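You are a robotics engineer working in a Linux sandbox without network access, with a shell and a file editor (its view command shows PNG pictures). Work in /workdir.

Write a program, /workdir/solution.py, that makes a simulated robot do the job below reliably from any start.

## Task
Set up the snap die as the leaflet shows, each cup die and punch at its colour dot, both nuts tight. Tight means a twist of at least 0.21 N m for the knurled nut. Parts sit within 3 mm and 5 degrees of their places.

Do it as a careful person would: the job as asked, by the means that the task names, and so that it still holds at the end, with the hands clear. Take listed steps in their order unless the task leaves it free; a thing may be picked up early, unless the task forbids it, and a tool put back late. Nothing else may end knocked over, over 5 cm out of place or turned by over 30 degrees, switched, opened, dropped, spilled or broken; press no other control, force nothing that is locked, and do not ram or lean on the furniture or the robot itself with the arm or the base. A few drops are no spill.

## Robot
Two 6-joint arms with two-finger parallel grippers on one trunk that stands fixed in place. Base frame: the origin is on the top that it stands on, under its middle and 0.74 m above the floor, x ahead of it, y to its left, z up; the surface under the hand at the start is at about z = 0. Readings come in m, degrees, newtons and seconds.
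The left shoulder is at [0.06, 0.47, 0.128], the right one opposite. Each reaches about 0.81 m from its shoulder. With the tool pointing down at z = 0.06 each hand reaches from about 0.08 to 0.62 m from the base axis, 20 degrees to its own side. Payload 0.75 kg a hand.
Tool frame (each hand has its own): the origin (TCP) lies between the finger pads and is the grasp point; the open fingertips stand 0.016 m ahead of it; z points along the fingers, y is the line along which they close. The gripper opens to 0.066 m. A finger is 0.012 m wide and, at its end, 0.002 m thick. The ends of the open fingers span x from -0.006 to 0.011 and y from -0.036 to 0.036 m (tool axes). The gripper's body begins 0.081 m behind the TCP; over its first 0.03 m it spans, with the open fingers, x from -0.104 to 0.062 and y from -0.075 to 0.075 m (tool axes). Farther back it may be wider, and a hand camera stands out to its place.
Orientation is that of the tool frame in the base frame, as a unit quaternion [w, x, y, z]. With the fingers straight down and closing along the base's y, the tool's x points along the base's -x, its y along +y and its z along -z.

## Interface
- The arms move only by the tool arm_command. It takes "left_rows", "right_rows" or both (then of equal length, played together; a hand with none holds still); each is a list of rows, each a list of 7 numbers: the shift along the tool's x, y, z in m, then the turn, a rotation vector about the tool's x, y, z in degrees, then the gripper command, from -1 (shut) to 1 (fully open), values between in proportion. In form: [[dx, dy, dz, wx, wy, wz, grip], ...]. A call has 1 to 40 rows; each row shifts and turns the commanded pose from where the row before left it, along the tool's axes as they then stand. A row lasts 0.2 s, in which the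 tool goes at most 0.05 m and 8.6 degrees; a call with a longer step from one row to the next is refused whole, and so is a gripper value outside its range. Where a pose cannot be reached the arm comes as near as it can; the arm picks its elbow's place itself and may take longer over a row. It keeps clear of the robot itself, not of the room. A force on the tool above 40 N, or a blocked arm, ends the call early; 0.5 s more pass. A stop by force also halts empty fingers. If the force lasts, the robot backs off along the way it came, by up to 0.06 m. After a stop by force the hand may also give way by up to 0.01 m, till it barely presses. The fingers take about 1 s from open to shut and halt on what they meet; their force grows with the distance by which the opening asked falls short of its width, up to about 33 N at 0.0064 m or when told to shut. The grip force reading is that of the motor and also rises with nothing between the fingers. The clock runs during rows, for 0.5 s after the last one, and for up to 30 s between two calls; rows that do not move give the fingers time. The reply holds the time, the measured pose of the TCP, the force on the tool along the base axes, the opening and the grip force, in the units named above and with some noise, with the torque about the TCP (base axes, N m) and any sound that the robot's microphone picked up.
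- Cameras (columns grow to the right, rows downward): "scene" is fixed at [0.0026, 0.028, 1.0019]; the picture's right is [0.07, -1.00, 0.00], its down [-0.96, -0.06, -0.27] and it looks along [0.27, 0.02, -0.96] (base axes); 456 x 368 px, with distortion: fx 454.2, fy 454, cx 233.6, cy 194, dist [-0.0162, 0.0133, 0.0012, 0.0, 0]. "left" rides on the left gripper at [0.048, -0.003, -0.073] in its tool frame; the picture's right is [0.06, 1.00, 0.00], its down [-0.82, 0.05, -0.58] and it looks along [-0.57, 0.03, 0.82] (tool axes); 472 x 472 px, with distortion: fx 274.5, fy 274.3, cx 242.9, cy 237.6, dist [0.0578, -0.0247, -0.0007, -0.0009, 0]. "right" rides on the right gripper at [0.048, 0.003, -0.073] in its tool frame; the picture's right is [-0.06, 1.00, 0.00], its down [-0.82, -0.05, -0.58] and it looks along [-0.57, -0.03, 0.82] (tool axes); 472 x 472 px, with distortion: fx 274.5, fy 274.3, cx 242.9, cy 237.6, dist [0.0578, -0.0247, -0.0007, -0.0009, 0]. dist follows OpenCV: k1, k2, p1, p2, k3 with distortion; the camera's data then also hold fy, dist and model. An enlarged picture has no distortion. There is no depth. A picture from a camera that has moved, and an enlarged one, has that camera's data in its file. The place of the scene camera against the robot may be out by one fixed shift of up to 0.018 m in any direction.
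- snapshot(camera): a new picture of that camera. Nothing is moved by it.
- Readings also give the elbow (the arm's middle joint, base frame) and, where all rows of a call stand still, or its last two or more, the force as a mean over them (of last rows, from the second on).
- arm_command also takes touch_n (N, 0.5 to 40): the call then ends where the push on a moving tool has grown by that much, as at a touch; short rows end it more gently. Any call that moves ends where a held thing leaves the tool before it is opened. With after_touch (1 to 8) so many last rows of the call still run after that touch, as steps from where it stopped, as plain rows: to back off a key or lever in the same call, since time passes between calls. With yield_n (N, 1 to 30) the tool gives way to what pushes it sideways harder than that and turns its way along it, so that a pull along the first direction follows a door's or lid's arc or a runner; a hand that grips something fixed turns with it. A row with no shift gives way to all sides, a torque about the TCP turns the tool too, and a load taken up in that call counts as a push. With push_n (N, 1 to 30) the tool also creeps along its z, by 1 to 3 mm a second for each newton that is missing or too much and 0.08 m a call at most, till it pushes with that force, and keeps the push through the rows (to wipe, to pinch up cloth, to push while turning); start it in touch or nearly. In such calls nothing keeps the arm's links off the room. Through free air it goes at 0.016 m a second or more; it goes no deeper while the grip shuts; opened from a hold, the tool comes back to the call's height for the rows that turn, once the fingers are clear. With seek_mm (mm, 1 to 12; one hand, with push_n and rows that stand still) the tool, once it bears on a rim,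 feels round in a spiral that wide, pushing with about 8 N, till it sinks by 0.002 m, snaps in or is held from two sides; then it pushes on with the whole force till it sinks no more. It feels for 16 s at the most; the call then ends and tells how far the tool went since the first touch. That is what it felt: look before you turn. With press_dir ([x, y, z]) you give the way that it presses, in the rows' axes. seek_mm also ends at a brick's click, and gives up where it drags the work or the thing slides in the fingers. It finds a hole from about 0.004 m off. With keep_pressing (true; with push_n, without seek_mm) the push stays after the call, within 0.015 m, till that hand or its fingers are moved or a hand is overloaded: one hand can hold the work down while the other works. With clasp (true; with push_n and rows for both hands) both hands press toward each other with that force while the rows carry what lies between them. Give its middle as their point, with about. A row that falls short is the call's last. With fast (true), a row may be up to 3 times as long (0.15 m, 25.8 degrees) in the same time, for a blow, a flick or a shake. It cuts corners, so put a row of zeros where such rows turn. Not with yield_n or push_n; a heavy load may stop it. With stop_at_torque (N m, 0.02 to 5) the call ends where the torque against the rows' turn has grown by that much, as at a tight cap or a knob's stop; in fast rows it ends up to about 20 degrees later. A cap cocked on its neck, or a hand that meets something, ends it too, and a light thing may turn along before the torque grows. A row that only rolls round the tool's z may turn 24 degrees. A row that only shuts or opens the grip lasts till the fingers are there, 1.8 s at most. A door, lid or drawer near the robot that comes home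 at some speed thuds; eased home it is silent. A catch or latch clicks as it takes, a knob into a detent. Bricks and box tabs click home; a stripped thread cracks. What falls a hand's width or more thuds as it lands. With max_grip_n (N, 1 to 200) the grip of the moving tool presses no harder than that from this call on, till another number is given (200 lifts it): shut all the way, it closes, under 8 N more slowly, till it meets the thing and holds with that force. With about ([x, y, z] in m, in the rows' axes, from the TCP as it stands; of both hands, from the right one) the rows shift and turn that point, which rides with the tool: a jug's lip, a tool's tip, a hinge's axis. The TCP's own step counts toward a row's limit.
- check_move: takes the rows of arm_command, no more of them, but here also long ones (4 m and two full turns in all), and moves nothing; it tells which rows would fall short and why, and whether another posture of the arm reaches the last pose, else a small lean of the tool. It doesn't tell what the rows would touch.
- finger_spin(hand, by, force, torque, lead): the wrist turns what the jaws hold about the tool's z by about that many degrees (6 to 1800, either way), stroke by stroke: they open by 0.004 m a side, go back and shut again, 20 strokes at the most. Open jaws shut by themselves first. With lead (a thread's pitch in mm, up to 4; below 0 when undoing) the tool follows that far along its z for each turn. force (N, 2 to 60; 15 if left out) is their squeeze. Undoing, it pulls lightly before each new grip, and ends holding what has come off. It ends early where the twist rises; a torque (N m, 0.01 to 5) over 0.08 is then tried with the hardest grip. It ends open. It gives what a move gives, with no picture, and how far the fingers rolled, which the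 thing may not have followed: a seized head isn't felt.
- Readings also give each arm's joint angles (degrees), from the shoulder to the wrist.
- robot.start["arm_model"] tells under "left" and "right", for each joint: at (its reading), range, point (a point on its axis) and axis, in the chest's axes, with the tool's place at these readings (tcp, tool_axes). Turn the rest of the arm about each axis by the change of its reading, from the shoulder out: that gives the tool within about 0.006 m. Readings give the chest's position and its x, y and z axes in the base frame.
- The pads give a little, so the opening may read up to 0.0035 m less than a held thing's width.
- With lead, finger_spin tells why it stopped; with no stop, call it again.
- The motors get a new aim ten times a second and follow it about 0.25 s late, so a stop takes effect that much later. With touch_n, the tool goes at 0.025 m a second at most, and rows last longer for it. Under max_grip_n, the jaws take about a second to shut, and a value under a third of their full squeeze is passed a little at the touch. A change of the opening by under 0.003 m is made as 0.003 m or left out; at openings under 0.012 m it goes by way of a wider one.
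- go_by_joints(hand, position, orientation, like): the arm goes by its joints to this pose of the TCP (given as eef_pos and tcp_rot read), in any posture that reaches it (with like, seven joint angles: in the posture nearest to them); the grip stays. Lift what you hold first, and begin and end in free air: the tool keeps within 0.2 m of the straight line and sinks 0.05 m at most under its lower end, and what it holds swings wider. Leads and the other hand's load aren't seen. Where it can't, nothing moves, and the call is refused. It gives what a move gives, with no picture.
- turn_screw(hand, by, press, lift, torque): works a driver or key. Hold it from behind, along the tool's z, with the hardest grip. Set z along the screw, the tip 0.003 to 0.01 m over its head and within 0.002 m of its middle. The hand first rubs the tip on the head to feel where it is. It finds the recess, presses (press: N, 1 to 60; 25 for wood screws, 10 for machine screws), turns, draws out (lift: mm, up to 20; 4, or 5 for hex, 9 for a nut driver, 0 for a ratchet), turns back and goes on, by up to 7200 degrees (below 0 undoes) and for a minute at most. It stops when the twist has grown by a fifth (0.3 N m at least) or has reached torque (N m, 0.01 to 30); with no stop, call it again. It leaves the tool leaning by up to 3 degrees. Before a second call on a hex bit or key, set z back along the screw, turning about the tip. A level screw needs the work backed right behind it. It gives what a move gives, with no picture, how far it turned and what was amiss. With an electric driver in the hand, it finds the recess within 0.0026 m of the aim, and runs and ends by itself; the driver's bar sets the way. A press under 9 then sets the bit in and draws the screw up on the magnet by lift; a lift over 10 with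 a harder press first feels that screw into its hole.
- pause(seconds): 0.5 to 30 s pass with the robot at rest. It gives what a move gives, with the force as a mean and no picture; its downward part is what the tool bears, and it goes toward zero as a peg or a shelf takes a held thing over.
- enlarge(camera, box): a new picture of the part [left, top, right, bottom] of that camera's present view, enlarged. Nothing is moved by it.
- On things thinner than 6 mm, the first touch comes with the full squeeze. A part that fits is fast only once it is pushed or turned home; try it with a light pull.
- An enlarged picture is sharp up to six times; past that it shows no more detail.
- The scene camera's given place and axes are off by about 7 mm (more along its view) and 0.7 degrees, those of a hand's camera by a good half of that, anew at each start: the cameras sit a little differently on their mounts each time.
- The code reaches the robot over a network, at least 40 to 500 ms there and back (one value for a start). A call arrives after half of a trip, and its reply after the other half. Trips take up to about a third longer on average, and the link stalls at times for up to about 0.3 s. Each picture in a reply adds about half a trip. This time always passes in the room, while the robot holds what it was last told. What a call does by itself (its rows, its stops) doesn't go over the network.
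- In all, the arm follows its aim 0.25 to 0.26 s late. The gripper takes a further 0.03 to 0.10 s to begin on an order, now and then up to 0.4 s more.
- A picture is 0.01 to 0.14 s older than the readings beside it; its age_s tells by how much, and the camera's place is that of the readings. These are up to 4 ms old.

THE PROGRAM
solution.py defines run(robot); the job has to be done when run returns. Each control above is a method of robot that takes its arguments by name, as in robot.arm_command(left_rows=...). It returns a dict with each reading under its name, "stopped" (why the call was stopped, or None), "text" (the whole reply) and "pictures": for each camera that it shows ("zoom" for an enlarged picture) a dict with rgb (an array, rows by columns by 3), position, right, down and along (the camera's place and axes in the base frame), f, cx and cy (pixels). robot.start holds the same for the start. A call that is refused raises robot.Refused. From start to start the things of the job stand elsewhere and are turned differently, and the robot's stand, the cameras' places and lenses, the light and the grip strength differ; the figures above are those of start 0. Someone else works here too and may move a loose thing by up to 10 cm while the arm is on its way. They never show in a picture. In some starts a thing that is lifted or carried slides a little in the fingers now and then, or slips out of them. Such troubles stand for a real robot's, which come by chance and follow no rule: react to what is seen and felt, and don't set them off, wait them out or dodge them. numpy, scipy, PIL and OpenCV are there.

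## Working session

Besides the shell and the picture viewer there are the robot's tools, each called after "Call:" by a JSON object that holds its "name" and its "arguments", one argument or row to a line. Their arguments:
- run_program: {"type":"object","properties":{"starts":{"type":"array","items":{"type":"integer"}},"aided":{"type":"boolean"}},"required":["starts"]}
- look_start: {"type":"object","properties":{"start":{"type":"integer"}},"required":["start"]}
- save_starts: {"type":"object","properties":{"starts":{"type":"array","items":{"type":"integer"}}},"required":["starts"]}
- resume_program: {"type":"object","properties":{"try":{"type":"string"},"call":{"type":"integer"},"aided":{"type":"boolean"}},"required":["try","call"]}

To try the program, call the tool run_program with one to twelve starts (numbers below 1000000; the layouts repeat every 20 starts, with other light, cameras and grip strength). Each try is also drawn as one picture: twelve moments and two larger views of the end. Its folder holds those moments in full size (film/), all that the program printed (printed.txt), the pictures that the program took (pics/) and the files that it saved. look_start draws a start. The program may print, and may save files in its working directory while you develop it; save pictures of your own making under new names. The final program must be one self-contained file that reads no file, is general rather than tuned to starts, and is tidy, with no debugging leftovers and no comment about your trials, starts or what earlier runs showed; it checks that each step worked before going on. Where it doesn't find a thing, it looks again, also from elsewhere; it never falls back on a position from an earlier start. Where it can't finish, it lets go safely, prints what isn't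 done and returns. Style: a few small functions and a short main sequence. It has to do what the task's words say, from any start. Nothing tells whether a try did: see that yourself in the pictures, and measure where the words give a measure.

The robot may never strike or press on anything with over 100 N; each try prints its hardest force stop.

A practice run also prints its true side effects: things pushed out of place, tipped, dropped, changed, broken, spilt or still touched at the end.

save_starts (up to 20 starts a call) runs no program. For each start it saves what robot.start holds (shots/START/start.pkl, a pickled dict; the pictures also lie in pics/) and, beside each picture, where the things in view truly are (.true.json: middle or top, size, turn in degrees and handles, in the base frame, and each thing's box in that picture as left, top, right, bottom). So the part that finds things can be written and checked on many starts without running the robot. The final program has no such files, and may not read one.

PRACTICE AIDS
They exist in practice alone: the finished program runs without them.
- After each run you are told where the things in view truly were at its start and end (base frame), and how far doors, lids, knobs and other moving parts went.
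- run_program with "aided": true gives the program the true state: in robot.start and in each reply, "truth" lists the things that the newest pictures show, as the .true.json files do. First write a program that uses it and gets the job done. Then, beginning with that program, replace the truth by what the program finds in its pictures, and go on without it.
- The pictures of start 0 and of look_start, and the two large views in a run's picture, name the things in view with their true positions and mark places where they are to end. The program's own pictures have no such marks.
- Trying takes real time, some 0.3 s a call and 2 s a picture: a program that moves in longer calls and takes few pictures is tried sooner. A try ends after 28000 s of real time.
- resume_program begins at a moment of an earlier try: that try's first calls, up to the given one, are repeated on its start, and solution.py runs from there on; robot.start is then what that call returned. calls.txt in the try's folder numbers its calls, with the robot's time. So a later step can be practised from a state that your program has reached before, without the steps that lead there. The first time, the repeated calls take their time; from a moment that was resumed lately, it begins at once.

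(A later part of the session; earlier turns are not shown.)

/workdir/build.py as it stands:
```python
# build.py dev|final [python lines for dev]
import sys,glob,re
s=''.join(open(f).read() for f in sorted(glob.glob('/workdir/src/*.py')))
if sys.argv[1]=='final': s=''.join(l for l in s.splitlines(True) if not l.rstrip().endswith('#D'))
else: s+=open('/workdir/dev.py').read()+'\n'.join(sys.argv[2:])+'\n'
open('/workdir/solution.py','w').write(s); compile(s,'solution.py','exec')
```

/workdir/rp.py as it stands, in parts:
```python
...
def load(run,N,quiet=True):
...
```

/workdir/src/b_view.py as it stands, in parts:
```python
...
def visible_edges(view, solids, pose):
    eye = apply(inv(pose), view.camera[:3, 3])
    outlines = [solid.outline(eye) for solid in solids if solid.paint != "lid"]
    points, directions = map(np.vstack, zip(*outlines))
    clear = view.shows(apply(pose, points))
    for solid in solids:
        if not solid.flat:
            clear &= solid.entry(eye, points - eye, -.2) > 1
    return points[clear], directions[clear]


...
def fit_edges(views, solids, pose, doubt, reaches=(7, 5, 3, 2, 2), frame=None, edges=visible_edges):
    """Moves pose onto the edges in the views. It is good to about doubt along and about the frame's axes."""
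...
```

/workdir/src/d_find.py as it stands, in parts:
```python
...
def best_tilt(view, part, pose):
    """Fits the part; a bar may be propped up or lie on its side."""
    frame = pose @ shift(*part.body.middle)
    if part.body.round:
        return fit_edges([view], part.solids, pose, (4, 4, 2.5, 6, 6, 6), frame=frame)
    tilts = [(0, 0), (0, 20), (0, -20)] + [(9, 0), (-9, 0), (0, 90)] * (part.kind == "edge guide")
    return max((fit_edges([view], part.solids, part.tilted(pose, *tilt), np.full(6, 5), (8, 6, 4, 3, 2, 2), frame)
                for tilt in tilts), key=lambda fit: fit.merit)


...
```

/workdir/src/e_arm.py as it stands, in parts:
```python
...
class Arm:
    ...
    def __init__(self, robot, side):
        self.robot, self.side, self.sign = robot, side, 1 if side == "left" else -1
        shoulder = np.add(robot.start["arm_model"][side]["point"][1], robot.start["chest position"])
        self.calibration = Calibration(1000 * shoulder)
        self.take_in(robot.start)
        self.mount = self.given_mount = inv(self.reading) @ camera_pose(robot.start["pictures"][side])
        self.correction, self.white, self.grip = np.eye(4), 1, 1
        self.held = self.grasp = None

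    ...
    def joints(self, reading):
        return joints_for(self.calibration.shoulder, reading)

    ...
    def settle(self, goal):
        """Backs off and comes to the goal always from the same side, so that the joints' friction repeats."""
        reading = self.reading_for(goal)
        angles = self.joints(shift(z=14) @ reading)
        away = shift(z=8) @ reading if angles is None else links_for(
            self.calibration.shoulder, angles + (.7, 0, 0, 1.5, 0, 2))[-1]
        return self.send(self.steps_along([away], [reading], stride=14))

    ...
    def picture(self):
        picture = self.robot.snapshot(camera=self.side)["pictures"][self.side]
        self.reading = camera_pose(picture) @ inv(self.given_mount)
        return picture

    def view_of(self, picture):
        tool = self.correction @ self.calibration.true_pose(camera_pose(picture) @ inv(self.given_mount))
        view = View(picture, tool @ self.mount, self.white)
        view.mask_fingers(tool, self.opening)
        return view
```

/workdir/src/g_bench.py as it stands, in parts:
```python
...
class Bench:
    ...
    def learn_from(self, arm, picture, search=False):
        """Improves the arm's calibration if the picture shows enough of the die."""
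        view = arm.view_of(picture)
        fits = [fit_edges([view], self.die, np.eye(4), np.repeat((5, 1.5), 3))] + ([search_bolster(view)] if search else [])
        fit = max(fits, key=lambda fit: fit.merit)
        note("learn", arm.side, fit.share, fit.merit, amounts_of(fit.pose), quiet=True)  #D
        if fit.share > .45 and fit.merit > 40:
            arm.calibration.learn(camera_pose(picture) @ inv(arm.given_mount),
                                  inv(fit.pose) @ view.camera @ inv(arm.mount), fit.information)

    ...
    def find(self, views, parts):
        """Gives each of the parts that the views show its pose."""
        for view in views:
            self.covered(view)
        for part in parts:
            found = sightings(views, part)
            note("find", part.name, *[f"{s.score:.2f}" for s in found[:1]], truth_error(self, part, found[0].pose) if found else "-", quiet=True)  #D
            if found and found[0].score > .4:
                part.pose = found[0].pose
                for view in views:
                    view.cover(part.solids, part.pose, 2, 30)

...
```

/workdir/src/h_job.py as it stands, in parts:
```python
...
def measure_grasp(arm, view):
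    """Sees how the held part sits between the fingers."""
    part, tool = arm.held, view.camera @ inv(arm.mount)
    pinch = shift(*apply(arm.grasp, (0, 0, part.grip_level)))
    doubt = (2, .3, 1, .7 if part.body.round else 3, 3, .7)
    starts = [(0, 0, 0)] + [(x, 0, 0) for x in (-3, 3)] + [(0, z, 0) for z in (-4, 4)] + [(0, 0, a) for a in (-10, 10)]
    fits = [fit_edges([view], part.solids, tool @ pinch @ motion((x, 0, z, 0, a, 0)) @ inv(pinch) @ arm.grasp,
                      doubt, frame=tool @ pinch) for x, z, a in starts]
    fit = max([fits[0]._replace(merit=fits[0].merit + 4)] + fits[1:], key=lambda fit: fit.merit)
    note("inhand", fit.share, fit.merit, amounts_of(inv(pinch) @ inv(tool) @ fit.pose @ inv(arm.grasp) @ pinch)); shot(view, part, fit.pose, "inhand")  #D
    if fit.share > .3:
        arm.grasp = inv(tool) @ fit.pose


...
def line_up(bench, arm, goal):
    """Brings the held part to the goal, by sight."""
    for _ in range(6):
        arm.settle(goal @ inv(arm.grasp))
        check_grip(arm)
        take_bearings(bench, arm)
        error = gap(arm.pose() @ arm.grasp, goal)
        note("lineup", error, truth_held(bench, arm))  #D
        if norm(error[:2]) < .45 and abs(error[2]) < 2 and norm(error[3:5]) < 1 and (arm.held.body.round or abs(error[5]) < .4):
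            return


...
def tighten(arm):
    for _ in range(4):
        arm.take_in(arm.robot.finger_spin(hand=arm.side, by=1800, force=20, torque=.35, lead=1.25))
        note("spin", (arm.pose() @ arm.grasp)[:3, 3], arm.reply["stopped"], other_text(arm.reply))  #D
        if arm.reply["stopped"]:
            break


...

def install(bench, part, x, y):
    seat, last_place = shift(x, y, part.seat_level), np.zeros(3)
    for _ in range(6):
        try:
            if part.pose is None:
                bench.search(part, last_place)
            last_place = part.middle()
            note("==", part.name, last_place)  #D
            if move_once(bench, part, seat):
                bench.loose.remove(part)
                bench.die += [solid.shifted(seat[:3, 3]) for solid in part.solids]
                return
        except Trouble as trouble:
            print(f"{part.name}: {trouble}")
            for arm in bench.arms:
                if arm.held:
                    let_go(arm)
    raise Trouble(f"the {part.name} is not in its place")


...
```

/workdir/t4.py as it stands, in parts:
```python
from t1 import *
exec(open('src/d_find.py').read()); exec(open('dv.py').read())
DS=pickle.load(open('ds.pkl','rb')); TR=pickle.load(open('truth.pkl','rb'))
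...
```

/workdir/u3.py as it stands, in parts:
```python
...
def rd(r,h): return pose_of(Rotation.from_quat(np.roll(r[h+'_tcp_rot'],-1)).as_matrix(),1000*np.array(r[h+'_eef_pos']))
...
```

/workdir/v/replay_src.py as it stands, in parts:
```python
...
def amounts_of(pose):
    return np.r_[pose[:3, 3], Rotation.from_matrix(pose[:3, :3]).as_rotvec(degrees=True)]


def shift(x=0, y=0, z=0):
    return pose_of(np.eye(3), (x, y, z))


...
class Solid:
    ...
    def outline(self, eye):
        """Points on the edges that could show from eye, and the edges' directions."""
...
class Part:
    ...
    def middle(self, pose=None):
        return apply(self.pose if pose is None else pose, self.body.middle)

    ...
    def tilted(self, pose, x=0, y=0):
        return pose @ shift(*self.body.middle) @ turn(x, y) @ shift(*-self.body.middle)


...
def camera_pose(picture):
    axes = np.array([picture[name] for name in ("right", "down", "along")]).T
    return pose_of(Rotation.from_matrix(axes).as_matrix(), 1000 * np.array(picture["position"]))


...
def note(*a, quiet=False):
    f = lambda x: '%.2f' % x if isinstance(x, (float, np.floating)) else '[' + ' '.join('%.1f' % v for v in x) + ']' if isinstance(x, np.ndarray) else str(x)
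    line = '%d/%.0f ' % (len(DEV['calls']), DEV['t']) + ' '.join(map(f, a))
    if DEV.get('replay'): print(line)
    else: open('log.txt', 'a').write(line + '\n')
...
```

```bash
cd /workdir && cat > u4.py <<'EOF'
from u3 import *
start,calls=pickle.load(open('runs/011_start5/calls.pkl','rb'))
print(list(calls[1][2].keys()), list(calls[1][2]['pictures'])); print(calls[1][2]['text']); print(calls[2][2]['text']); print({k:v for k,v in calls[2][2]['pictures']['left'].items() if k!='rgb'})
for h in ('left','right'):
    g=inv(rd(start,h))@camera_pose(start['pictures'][h]); print(h,amounts_of(g)); A=[]
    for i,(n,k,r) in enumerate(calls):
        if n=='snapshot' and k['camera']==h and calls[i-1][0]=='arm_command':
            A.append(amounts_of(inv(rd(calls[i-1][2],h))@camera_pose(r['pictures'][h])@inv(g)))
    A=np.array(A); print(len(A),A.mean(0),A.std(0))
print(start['arm_model']['left']); print(start['text'][:600])
EOF
python u4.py
```

```text
['stopped', 'text', 'time_s', 'left_eef_pos', 'left_tcp_rot', 'left_wrist_force', 'left_mean force', 'left_ft_torque', 'left_grip_width', 'left_gripper_force', 'left_joint angles', 'left_elbow', 'right_eef_pos', 'right_tcp_rot', 'right_wrist_force', 'right_mean force', 'right_ft_torque', 'right_grip_width', 'right_gripper_force', 'right_joint angles', 'right_elbow', "left joints allow a turn about the tool's z of", 'chest position', 'chest axes', 'truth', 'pictures'] []
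time_s: 6.1
left_eef_pos: [0.2701, 0.1305, 0.2064]
left_tcp_rot: [0.007, 0.459, 0.888, -0.001]
left_wrist_force: [1.3, 0.7, 1.8]
left_mean force: [0.53, -0.61, 2.05]
left_ft_torque: [0.08, 0.08, 0.02]
left_grip_width: 0.066
left_gripper_force: 0.1
left_joint angles: [58.4, 7.2, 0.0, 85.1, -0.3, 87.0, 3.7]
left_elbow: [0.1111, 0.3871, 0.418]
right_eef_pos: [0.2247, -0.3703, 0.2008]
right_tcp_rot: [0.001, -0.257, 0.966, 0.005]
right_wrist_force: [2.0, 1.6, 1.1]
right_mean force: [2.41, 1.87, 1.47]
right_ft_torque: [-0.02, 0.1, -0.01]
right_grip_width: 0.066
right_gripper_force: 0.0
right_joint angles: [30.7, -31.9, 0.0, 124.5, 0.5, 87.2, 0.8]
right_elbow: [-0.033, -0.5252, 0.4138]
left joints allow a turn about the tool's z of: [170.0, -170.0]
chest position: [0.0, 0.0001, 0.1279]
chest axes: [[1.0, 0.0, 0.0], [0.0, 1.0, 0.0], [0.0, 0.0, 1.0]]
taken
{'position': array([0.24, 0.17, 0.28]), 'right': array([0.78, 0.63, 0.  ]), 'down': array([ 0.5 , -0.63,  0.59]), 'along': array([ 0.37, -0.46, -0.81]), 'f': 274.5, 'cx': 242.9, 'cy': 237.6, 'fy': 274.3, 'dist': array([ 0.06, -0.02, -0.  , -0.  ,  0.  ]), 'model': 'radial', 'age_s': 0.025}
left [ 47.78  -4.31 -72.96 -28.11 -26.54  83.61]
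38 [-0.84  1.02  0.15 -0.07  0.07 -0.01] [0.7  0.73 0.3  0.06 0.05 0.05]
right [ 47.29   3.25 -74.16 -26.87 -28.55  90.25]
49 [ 0.32 -0.3   0.2   0.01 -0.01 -0.06] [0.71 0.49 0.36 0.05 0.05 0.05]
{'at': [49.46, 4.18, 0.0, 69.65, 0.09, 106.8, 49.32], 'range': [[-175.0, 175.0], [-104.0, 70.0], [0.0, 0.0], [2.0, 178.0], [-175.0, 175.0], [-105.0, 126.0], [-175.0, 175.0]], 'point': [[0.06, 0.47, -0.048], [0.06, 0.47, 0.0], [0.06, 0.47, 0.0], [0.1128, 0.4082, 0.2949], [0.2377, 0.2623, 0.3506], [0.3001, 0.1893, 0.3784], [0.2992, 0.19, 0.2737]], 'axis': [[0.0, 0.0, -1.0], [0.76, 0.65, 0.0], [0.0, 0.0, 0.0], [0.76, 0.65, 0.0], [-0.6243, 0.7299, -0.2785], [0.7602, 0.6496, -0.0015], [0.0083, -0.0074, 0.9999]], 'slides': [False, False, False, False, False, False, False], 'tcp': [0.2985, 0.1907, 0.1787], 'tool_axes': [[-1.0, 0.0021, 0.0075], [0.0021, 1.0, 0.0074], [-0.0075, 0.0074, -0.9999]]}
time_s: 0.0
left_eef_pos: [0.2986, 0.1906, 0.3067]
left_tcp_rot: [-0.004, 0.001, 1.0, 0.004]
left_wrist_force: [1.5, 0.5, -0.4]
left_ft_torque: [0.03, -0.01, 0.05]
left_grip_width: 0.066
left_gripper_force: 0.1
left_joint angles: [49.5, 4.2, 0.0, 69.7, 0.1, 106.8, 49.3]
left_elbow: [0.1131, 0.408, 0.423]
right_eef_pos: [0.3326, -0.1208, 0.2283]
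right_tcp_rot: [-0.004, -0.001, 1.0, -0.005]
right_wrist_force: [0.2, 0.1, -1.4]
right_ft_torque: [-0.04, -0.02, 0.0]
right_grip_width: 0.066
right_gripper_force: 0.2
right_joint angles: [52.0, 17.6, 0.0, 66.3, 0.1, 96.9, 51.9]
right_elbow: [0.1509, -0.
```

```bash
cd /workdir && cat > u4.py <<'EOF'
from u3 import *
for run in ('011_start5',):
  start,calls=pickle.load(open('runs/'+run+'/calls.pkl','rb'))
  for h in ('left','right'):
    A=[];b=[];I=[]
    for i,(n,k,r) in enumerate(calls):
        if n=='snapshot' and k['camera']==h and calls[i-1][0]=='arm_command':
            R=rd(calls[i-1][2],h); C=camera_pose(r['pictures'][h]); A.append(np.c_[R[:3,:3],np.eye(3)]); b.append(C[:3,3]-R[:3,3]); I.append(i)
    x=np.linalg.lstsq(np.vstack(A+[np.eye(6)[3:]*.01]),np.concatenate(b+[np.zeros(3)]),rcond=None)[0]; res=np.array([bb-a@x for a,bb in zip(A,b)])
    print(h,x,res.std(0),abs(res).max(0))
    R=rd(start,h); print('start',camera_pose(start['pictures'][h])[:3,3]-R[:3,3]-np.c_[R[:3,:3],np.eye(3)]@x)
    for i,r in list(zip(I,res))[:40]: print(i,r,end='; ')
    print()
EOF
python u4.py
```

```text
left [ 47.62  -2.94 -73.13  -0.05  -1.37  -0.16] [0.17 0.19 0.19] [0.49 0.46 0.8 ]
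start [-0.12 -0.   -0.02]
2 [-0.08  0.22 -0.21]; 4 [-0.18 -0.06  0.02]; 6 [ 0.19 -0.14  0.22]; 8 [ 0.08 -0.13  0.23]; 10 [-0.22  0.01 -0.16]; 12 [0.09 0.11 0.02]; 14 [0.02 0.   0.14]; 16 [ 0.01 -0.29  0.04]; 18 [0.08 0.26 0.1 ]; 40 [ 0.11  0.23 -0.1 ]; 44 [-0.29  0.11 -0.01]; 52 [-0.27  0.03  0.16]; 54 [-0.07 -0.24 -0.06]; 56 [-0.49 -0.46  0.1 ]; 58 [-0.06  0.09 -0.09]; 60 [ 0.15 -0.16 -0.15]; 62 [ 0.16 -0.01 -0.06]; 68 [ 0.14 -0.06  0.2 ]; 70 [ 0.11 -0.26 -0.05]; 74 [-0.19  0.07  0.25]; 82 [ 0.03 -0.12  0.15]; 84 [-0.01  0.07  0.09]; 86 [ 0.05  0.1  -0.13]; 88 [ 0.37  0.17 -0.04]; 94 [ 0.23  0.37 -0.08]; 97 [-0.15 -0.18  0.05]; 99 [-0.04  0.05 -0.08]; 101 [ 0.02  0.2  -0.13]; 103 [-0.2  -0.12 -0.08]; 105 [-0.12  0.23 -0.27]; 107 [ 0.05 -0.08  0.01]; 109 [ 0.15 -0.21  0.2 ]; 111 [-0.1   0.06  0.08]; 115 [-0.17 -0.18 -0.  ]; 123 [0.13 0.03 0.28]; 260 [-0.03  0.04 -0.01]; 268 [ 0.33  0.46 -0.8 ]; 270 [ 0.16 -0.2   0.17]; 
right [ 47.7    2.88 -72.99   0.48   0.32   1.16] [0.19 0.18 0.19] [0.41 0.74 0.66]
start [-0.06  0.06  0.01]
21 [ 0.36  0.01 -0.05]; 23 [ 0.02 -0.01  0.26]; 25 [0.23 0.05 0.12]; 27 [ 0.23 -0.01  0.11]; 29 [-0.15 -0.19  0.08]; 31 [-0.12  0.01 -0.08]; 33 [-0.23  0.03  0.13]; 35 [-0.04  0.14 -0.07]; 37 [-0.07 -0.03  0.18]; 129 [-0.04  0.05  0.27]; 131 [-0.3  -0.07 -0.05]; 133 [ 0.15  0.05 -0.05]; 136 [-0.35 -0.2   0.03]; 138 [-0.25  0.05 -0.02]; 140 [ 0.02  0.2  -0.05]; 142 [-0.08  0.1   0.19]; 144 [-0.03  0.21  0.13]; 146 [0.19 0.29 0.19]; 148 [-0.03  0.24  0.38]; 150 [ 0.12 -0.31 -0.12]; 154 [ 0.24 -0.08 -0.3 ]; 163 [-0.2   0.14  0.08]; 165 [-0.08 -0.08  0.05]; 167 [0.06 0.13 0.15]; 169 [ 0.06  0.03 -0.01]; 171 [ 0.3   0.13 -0.03]; 173 [-0.04 -0.02  0.21]; 179 [-0.23  0.04 -0.06]; 181 [ 0.27 -0.11  0.05]; 185 [0.02 0.23 0.19]; 193 [ 0.06 -0.19 -0.11]; 195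 [-0.04 -0.1  -0.3 ]; 201 [ 0.04 -0.01  0.02]; 204 [ 0.33 -0.03 -0.01]; 211 [-0.21  0.04  0.06]; 213 [ 0.01  0.15 -0.  ]; 219 [-0.06  0.33 -0.22]; 222 [0.1  0.14 0.13]; 229 [-0.05  0.04  0.15]; 231 [ 0.16 -0.16  0.03]; 
```

```bash
cd /workdir && python - <<'EOF'
import re
def sub(f,a,b,n=1):
    s=open('src/'+f).read(); assert s.count(a)>=1,(f,a); open('src/'+f,'w').write(s.replace(a,b))
sub('e_arm.py','''        picture = self.robot.snapshot(camera=self.side)["pictures"][self.side]
        self.reading = camera_pose(picture) @ inv(self.given_mount)
        return picture
''','''        return dict(self.robot.snapshot(camera=self.side)["pictures"][self.side], reading=self.reading)
''')
sub('e_arm.py','camera_pose(picture) @ inv(self.given_mount))','picture["reading"])')
sub('e_arm.py','self.mount = self.given_mount = ','self.mount = ')
sub('g_bench.py','''camera_pose(picture) @ inv(arm.given_mount),
                                  inv''','picture["reading"], inv')
sub('g_bench.py','arm.given_mount','arm.mount')
sub('e_arm.py','self.joints(shift(z=14) @ reading)','self.joints(shift(z=16) @ reading)')
sub('e_arm.py','angles + (.7, 0, 0, 1.5, 0, 2)','angles + (.7, -1.3, 0, 1.5, 0, 1.5)')
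sub('b_view.py','''    outlines = [solid.outline(eye) for solid in solids if solid.paint != "lid"]
''','''    outlines = [solid.outline(eye) for solid in solids if solid.paint != "lid"
                and not (solid.flat and abs(eye[2] - solid.middle[2]) < .25 * norm(eye - solid.middle))]
''')
sub('d_find.py','''    return max((fit_edges([view], part.solids, part.tilted(pose, *tilt), np.full(6, 5), (8, 6, 4, 3, 2, 2), frame)
                for tilt in tilts), key=lambda fit: fit.merit)''','''    starts = [part.tilted(pose, *tilt) for tilt in tilts]
    starts += [pose @ shift(y=y, z=z) for y in (-3, 3) for z in (-4, 4)]
    return max((fit_edges([view], part.solids, start, np.full(6, 5), (8, 6, 4, 3, 2, 2), frame)
                for start in starts), key=lambda fit: fit.merit)''')
sub('h_job.py','for _ in range(6):\n        arm.settle','for _ in range(4):\n        arm.settle')
sub('h_job.py','norm(error[:2]) < .45 and abs(error[2]) < 2 and','norm(error[:2]) < .8 and abs(error[2]) < 2.5 and')
sub('h_job.py','''            install(bench, part, x, y)
''','''            try: install(bench, part, x, y)  #D
            except Trouble as t: note("GAVE UP", t)  #D
            continue  #D
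            install(bench, part, x, y)
''')
sub('h_job.py','for _ in range(6):\n        try:','for _ in range(4):\n        try:')
sub('h_job.py','''            print(f"{part.name}: {trouble}")
''','''            print(f"{part.name}: {trouble}")
            note("TROUBLE", trouble)  #D
''')
sub('g_bench.py','found[0].score > .4','found[0].score > .33')
EOF
python build.py dev
```

```text
(no output)
```

Call:
{"name": "run_program", "arguments": {
  "starts": [1,3,7,13,17,19],
  "aided": true
}}

```text
start 1: the program ran to its end; ended at 1069 s after 369 calls; force stops 0; side effects: none; picture: runs/012_start1/film.png
truly, at the start (base frame, m): cup die middle [0.211, 0.154, 0.022], turned -31.0 degrees; snap punch middle [0.356, -0.355, 0.034], turned 39.0 degrees; cup die middle [0.212, 0.114, 0.022], turned -47.0 degrees; snap punch middle [0.364, -0.183, 0.034], turned 161.0 degrees; cup die middle [0.222, 0.3, 0.022], turned 97.0 degrees; snap punch middle [0.421, -0.292, 0.034], turned -113.0 degrees; die spring middle [0.432, 0.303, 0.032], turned 38.0 degrees; die spring middle [0.39, 0.054, 0.032], turned -117.0 degrees; edge guide middle [0.164, -0.164, 0.007], turned 97.0 degrees; punch plate middle [0.457, -0.068, 0.025], turned -102.0 degrees; knurled nut middle [0.225, -0.184, 0.016], turned -170.0 degrees; knurled nut middle [0.287, -0.339, 0.016], turned 45.0 degrees; die bolster middle [0.315, -0.045, 0.057], turned -90.0 degrees; snap die kit board middle [0.345, -0.045, 0.025], turned -90.0 degrees; snap die leaflet middle [0.612, -0.045, 0.133], turned -90.0 degrees
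truly, at the end (base frame, m): cup die middle [0.307, -0.011, 0.033], turned -42.0 degrees; snap punch middle [0.308, -0.012, 0.079], turned 89.0 degrees; cup die middle [0.307, -0.045, 0.033], turned 14.0 degrees; snap punch middle [0.308, -0.046, 0.079], turned 170.0 degrees; cup die middle [0.307, -0.08, 0.033], turned -174.0 degrees; snap punch middle [0.307, -0.079, 0.079], turned -78.0 degrees; die spring middle [0.307, 0.04, 0.053], turned 36.0 degrees; edge guide middle [0.164, -0.164, 0.007], turned 97.0 degrees; punch plate middle [0.307, -0.045, 0.084], turned -90.0 degrees; knurled nut middle [0.307, 0.04, 0.099], turned 174.0 degrees; knurled nut middle [0.307, -0.13, 0.099], turned 21.0 degrees; orange t-shirt middle [0.351, -0.568, 0.038], its own corners (two of the hem, then the upper outer ends) [[0.359, -0.648, 0.006], [0.347, -0.577, 0.005], [0.449, -0.519, 0.005], [0.275, -0.623, 0.005]], the middle of its top edge [0.375, -0.481, 0.012], 20% lying open; pressing basket middle [0.36, -0.572, 0.05], turned 0.0 degrees; die bolster middle [0.315, -0.045, 0.057], turned -90.0 degrees; snap die kit board middle [0.345, -0.045, 0.025], turned -90.0 degrees
edge guide: no way to take it and bring it to its place
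edge guide: no way to take it and bring it to its place
edge guide: no way to take it and bring it to its place
edge guide: no way to take it and bring it to its place
nut: it slipped out of the fingers
The snap die is set up.

start 3: the program ran to its end; ended at 1005 s after 393 calls; force stops 2, the hardest at 43 N; side effects: none; picture: runs/012_start3/film.png
truly, at the start (base frame, m): cup die middle [0.206, 0.211, 0.022], turned 34.0 degrees; snap punch middle [0.389, -0.411, 0.034], turned -62.0 degrees; cup die middle [0.258, 0.099, 0.022], turned -124.0 degrees; snap punch middle [0.381, -0.207, 0.034], turned -113.0 degrees; cup die middle [0.227, 0.263, 0.022], turned -138.0 degrees; snap punch middle [0.422, -0.283, 0.034], turned 95.0 degrees; die spring middle [0.452, 0.327, 0.032], turned -19.0 degrees; die spring middle [0.315, 0.24, 0.032], turned 9.0 degrees; edge guide middle [0.197, 0.015, 0.016], turned 176.0 degrees; punch plate middle [0.456, 0.045, 0.023], turned 78.0 degrees; die bolster middle [0.315, -0.045, 0.057], turned -90.0 degrees; snap die kit board middle [0.345, -0.045, 0.025], turned -90.0 degrees; snap die leaflet middle [0.617, -0.071, 0.133], turned -91.0 degrees
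truly, at the end (base frame, m): cup die middle [0.206, 0.211, 0.022], turned 34.0 degrees; snap punch middle [0.307, -0.01, 0.079], turned 102.0 degrees; cup die middle [0.303, -0.043, 0.039], turned 40.0 degrees; snap punch middle [0.306, -0.044, 0.079], turned 98.0 degrees; cup die middle [0.227, 0.263, 0.022], turned -138.0 degrees; snap punch middle [0.304, -0.079, 0.079], turned 43.0 degrees; die spring middle [0.309, 0.04, 0.054], turned -16.0 degrees; die spring middle [0.302, -0.13, 0.053], turned 31.0 degrees; edge guide middle [0.343, -0.047, 0.038], turned -92.0 degrees; punch plate middle [0.306, -0.045, 0.084], turned 88.0 degrees; knurled nut middle [0.109, 0.16, 0.014], turned 127.0 degrees; knurled nut middle [0.302, -0.13, 0.099], turned 34.0 degrees; orange t-shirt middle [0.351, -0.568, 0.038], its own corners (two of the hem, then the upper outer ends) [[0.359, -0.648, 0.006], [0.347, -0.577, 0.005], [0.449, -0.519, 0.005], [0.275, -0.623, 0.005]], the middle of its top edge [0.375, -0.481, 0.012], 20% lying open; pressing basket middle [0.36, -0.572, 0.05], turned 0.0 degrees; die bolster middle [0.314, -0.045, 0.057], turned -92.0 degrees; snap die kit board middle [0.345, -0.045, 0.025], turned -90.0 degrees
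yellow cup die: it is not where it was
red cup die: no way to take it and bring it to its place
red cup die: no way to take it and bring it to its place
red cup die: no way to take it and bring it to its place
red cup die: no way to take it and bring it to its place
green cup die: no way to take it and bring it to its place
green cup die: no way to take it and bring it to its place
green cup die: no way to take it and bring it to its place
green cup die: no way to take it and bring it to its place
The snap die is set up.

start 7: the program ran to its end; ended at 1148 s after 358 calls; force stops 0; side effects: none; picture: runs/012_start7/film.png
truly, at the start (base frame, m): cup die middle [0.172, 0.197, 0.013], turned 1.0 degrees; snap punch middle [0.328, -0.347, 0.034], turned 138.0 degrees; cup die middle [0.206, 0.114, 0.022], turned -25.0 degrees; snap punch middle [0.413, -0.187, 0.034], turned -135.0 degrees; cup die middle [0.235, 0.308, 0.022], turned -146.0 degrees; die spring middle [0.42, 0.2, 0.032], turned -26.0 degrees; die spring middle [0.321, 0.197, 0.032], turned -37.0 degrees; edge guide middle [0.188, -0.07, 0.016], turned 14.0 degrees; punch plate middle [0.435, -0.045, 0.025], turned -90.0 degrees; knurled nut middle [0.243, -0.226, 0.016], turned -173.0 degrees; knurled nut middle [0.255, -0.287, 0.016], turned -112.0 degrees; die bolster middle [0.315, -0.045, 0.057], turned -90.0 degrees; snap die kit board middle [0.345, -0.045, 0.025], turned -90.0 degrees; snap die leaflet middle [0.618, -0.061, 0.133], turned -91.0 degrees
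truly, at the end (base frame, m): cup die middle [0.172, 0.197, 0.013], turned 1.0 degrees; snap punch middle [0.304, -0.011, 0.079], turned 106.0 degrees; cup die middle [0.317, -0.038, 0.034], turned 168.0 degrees; snap punch middle [0.305, -0.045, 0.079], turned -164.0 degrees; cup die middle [0.305, -0.079, 0.033], turned 45.0 degrees; snap punch middle [0.305, -0.079, 0.079], turned 76.0 degrees; die spring middle [0.304, 0.04, 0.054], turned -37.0 degrees; die spring middle [0.305, -0.13, 0.053], turned 17.0 degrees; edge guide middle [0.342, -0.045, 0.038], turned 90.0 degrees; punch plate middle [0.305, -0.045, 0.084], turned -90.0 degrees; knurled nut middle [0.304, 0.04, 0.099], turned -157.0 degrees; knurled nut middle [0.306, -0.13, 0.099], turned -122.0 degrees; orange t-shirt middle [0.351, -0.568, 0.038], its own corners (two of the hem, then the upper outer ends) [[0.359, -0.648, 0.006], [0.347, -0.577, 0.005], [0.449, -0.519, 0.005], [0.275, -0.623, 0.005]], the middle of its top edge [0.375, -0.481, 0.012], 20% lying open; pressing basket middle [0.36, -0.572, 0.05], turned 0.0 degrees; die bolster middle [0.313, -0.045, 0.057], turned -89.0 degrees; snap die kit board middle [0.345, -0.045, 0.025], turned -90.0 degrees
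red cup die: no way to take it and bring it to its place
red cup die: no way to take it and bring it to its place
red cup die: no way to take it and bring it to its place
red cup die: no way to take it and bring it to its place
The snap die is set up.

start 13: the program ran to its end; ended at 974 s after 376 calls; force stops 0; side effects: none; picture: runs/012_start13/film.png
truly, at the start (base frame, m): cup die middle [0.178, 0.185, 0.013], turned -116.0 degrees; snap punch middle [0.339, -0.421, 0.034], turned -64.0 degrees; cup die middle [0.247, 0.12, 0.022], turned 101.0 degrees; snap punch middle [0.334, -0.25, 0.034], turned 95.0 degrees; cup die middle [0.206, 0.233, 0.022], turned -69.0 degrees; snap punch middle [0.357, -0.325, 0.034], turned 140.0 degrees; die spring middle [0.475, 0.178, 0.032], turned 176.0 degrees; die spring middle [0.333, 0.24, 0.032], turned -81.0 degrees; edge guide middle [0.191, -0.077, 0.016], turned -69.0 degrees; punch plate middle [0.447, 0.029, 0.024], turned -110.0 degrees; knurled nut middle [0.206, -0.236, 0.016], turned 141.0 degrees; knurled nut middle [0.247, -0.305, 0.016], turned -173.0 degrees; die bolster middle [0.315, -0.045, 0.057], turned -90.0 degrees; snap die kit board middle [0.345, -0.045, 0.025], turned -90.0 degrees; snap die leaflet middle [0.618, -0.029, 0.133], turned -88.0 degrees
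truly, at the end (base frame, m): cup die middle [0.178, 0.185, 0.013], turned -116.0 degrees; snap punch middle [0.307, -0.012, 0.079], turned 106.0 degrees; cup die middle [0.307, -0.045, 0.033], turned 62.0 degrees; snap punch middle [0.307, -0.045, 0.079], turned 73.0 degrees; cup die middle [0.206, 0.233, 0.022], turned -69.0 degrees; snap punch middle [0.306, -0.079, 0.079], turned 74.0 degrees; die spring middle [0.307, 0.04, 0.054], turned -101.0 degrees; edge guide middle [0.344, -0.045, 0.038], turned -90.0 degrees; punch plate middle [0.307, -0.046, 0.084], turned -90.0 degrees; knurled nut middle [0.307, 0.04, 0.106], turned -105.0 degrees; knurled nut middle [0.307, -0.13, 0.099], turned 118.0 degrees; orange t-shirt middle [0.351, -0.568, 0.038], its own corners (two of the hem, then the upper outer ends) [[0.359, -0.648, 0.006], [0.347, -0.577, 0.005], [0.449, -0.519, 0.005], [0.275, -0.623, 0.005]], the middle of its top edge [0.375, -0.481, 0.012], 20% lying open; pressing basket middle [0.36, -0.572, 0.05], turned 0.0 degrees; die bolster middle [0.315, -0.045, 0.057], turned -90.0 degrees; snap die kit board middle [0.345, -0.045, 0.025], turned -90.0 degrees
red cup die: no way to take it and bring it to its place
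red cup die: no way to take it and bring it to its place
red cup die: no way to take it and bring it to its place
red cup die: no way to take it and bring it to its place
green cup die: no way to take it and bring it to its place
green cup die: no way to take it and bring it to its place
green cup die: no way to take it and bring it to its place
green cup die: no way to take it and bring it to its place
nut: the grip missed
The snap die is set up.

start 17: the program ran to its end; ended at 891 s after 368 calls; force stops 0; side effects: none; picture: runs/012_start17/film.png
truly, at the start (base frame, m): cup die middle [0.158, 0.116, 0.013], turned 93.0 degrees; snap punch middle [0.307, -0.39, 0.034], turned 85.0 degrees; cup die middle [0.208, 0.092, 0.022], turned 95.0 degrees; snap punch middle [0.309, -0.209, 0.034], turned -84.0 degrees; cup die middle [0.197, 0.233, 0.022], turned 28.0 degrees; snap punch middle [0.355, -0.339, 0.034], turned 116.0 degrees; die spring middle [0.459, 0.271, 0.032], turned -43.0 degrees; die spring middle [0.366, 0.133, 0.032], turned 115.0 degrees; edge guide middle [0.145, -0.007, 0.007], turned 106.0 degrees; punch plate middle [0.427, -0.063, 0.025], turned 103.0 degrees; knurled nut middle [0.221, -0.174, 0.016], turned -47.0 degrees; knurled nut middle [0.187, -0.316, 0.016], turned -49.0 degrees; die bolster middle [0.315, -0.045, 0.057], turned -90.0 degrees; snap die kit board middle [0.345, -0.045, 0.025], turned -90.0 degrees; snap die leaflet middle [0.621, -0.123, 0.133], turned -89.0 degrees
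truly, at the end (base frame, m): cup die middle [0.306, -0.006, 0.038], turned 11.0 degrees; snap punch middle [0.306, -0.012, 0.079], turned 45.0 degrees; cup die middle [0.307, -0.045, 0.033], turned 164.0 degrees; snap punch middle [0.307, -0.045, 0.079], turned -52.0 degrees; cup die middle [0.197, 0.233, 0.022], turned 28.0 degrees; snap punch middle [0.307, -0.08, 0.079], turned 166.0 degrees; die spring middle [0.306, 0.04, 0.054], turned -44.0 degrees; die spring middle [0.306, -0.131, 0.054], turned -156.0 degrees; edge guide middle [0.343, -0.045, 0.038], turned 90.0 degrees; punch plate middle [0.307, -0.045, 0.084], turned 90.0 degrees; knurled nut middle [0.307, 0.04, 0.101], turned 23.0 degrees; knurled nut middle [0.327, -0.221, 0.016], turned -73.0 degrees; orange t-shirt middle [0.351, -0.568, 0.038], its own corners (two of the hem, then the upper outer ends) [[0.359, -0.648, 0.006], [0.347, -0.577, 0.005], [0.449, -0.519, 0.005], [0.275, -0.623, 0.005]], the middle of its top edge [0.375, -0.481, 0.012], 20% lying open; pressing basket middle [0.36, -0.572, 0.05], turned 0.0 degrees; die bolster middle [0.315, -0.045, 0.057], turned -90.0 degrees; snap die kit board middle [0.345, -0.045, 0.025], turned -90.0 degrees
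yellow cup die: it is not under the hand
yellow cup die: it is not where it was
green cup die: no way to take it and bring it to its place
green cup die: no way to take it and bring it to its place
green cup die: no way to take it and bring it to its place
green cup die: no way to take it and bring it to its place
The snap die is set up.

start 19: the program ran to its end; ended at 1111 s after 384 calls; force stops 0; side effects: none; picture: runs/012_start19/film.png
truly, at the start (base frame, m): cup die middle [0.228, 0.136, 0.022], turned 123.0 degrees; snap punch middle [0.347, -0.373, 0.034], turned 134.0 degrees; cup die middle [0.175, 0.097, 0.013], turned -34.0 degrees; snap punch middle [0.333, -0.18, 0.034], turned 69.0 degrees; cup die middle [0.204, 0.196, 0.022], turned -34.0 degrees; snap punch middle [0.331, -0.279, 0.034], turned 116.0 degrees; die spring middle [0.314, 0.324, 0.032], turned -85.0 degrees; die spring middle [0.354, 0.112, 0.032], turned -4.0 degrees; edge guide middle [0.186, -0.134, 0.016], turned 177.0 degrees; punch plate middle [0.414, 0.006, 0.025], turned -79.0 degrees; knurled nut middle [0.279, -0.206, 0.016], turned -94.0 degrees; knurled nut middle [0.198, -0.268, 0.016], turned -115.0 degrees; die bolster middle [0.315, -0.045, 0.057], turned -90.0 degrees; snap die kit board middle [0.345, -0.045, 0.025], turned -90.0 degrees; snap die leaflet middle [0.616, -0.044, 0.133], turned -89.0 degrees
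truly, at the end (base frame, m): cup die middle [0.307, -0.011, 0.033], turned 94.0 degrees; snap punch middle [0.307, -0.012, 0.079], turned 166.0 degrees; cup die middle [0.307, -0.045, 0.033], turned -69.0 degrees; snap punch middle [0.306, -0.045, 0.101], turned 115.0 degrees; cup die middle [0.204, 0.196, 0.022], turned -34.0 degrees; snap punch middle [0.307, -0.08, 0.079], turned 115.0 degrees; die spring middle [0.307, 0.04, 0.054], turned -85.0 degrees; die spring middle [0.306, -0.13, 0.053], turned -14.0 degrees; edge guide middle [0.344, -0.045, 0.038], turned -90.0 degrees; punch plate middle [0.307, -0.045, 0.084], turned -90.0 degrees; knurled nut middle [0.307, 0.04, 0.099], turned 21.0 degrees; knurled nut middle [0.307, -0.13, 0.099], turned -126.0 degrees; orange t-shirt middle [0.351, -0.568, 0.038], its own corners (two of the hem, then the upper outer ends) [[0.359, -0.648, 0.006], [0.347, -0.577, 0.005], [0.449, -0.519, 0.005], [0.275, -0.623, 0.005]], the middle of its top edge [0.375, -0.481, 0.012], 20% lying open; pressing basket middle [0.36, -0.572, 0.05], turned 0.0 degrees; die bolster middle [0.315, -0.045, 0.057], turned -90.0 degrees; snap die kit board middle [0.345, -0.045, 0.025], turned -90.0 degrees
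green cup die: no way to take it and bring it to its place
green cup die: no way to take it and bring it to its place
green cup die: no way to take it and bring it to its place
green cup die: no way to take it and bring it to its place
The snap die is set up.
```

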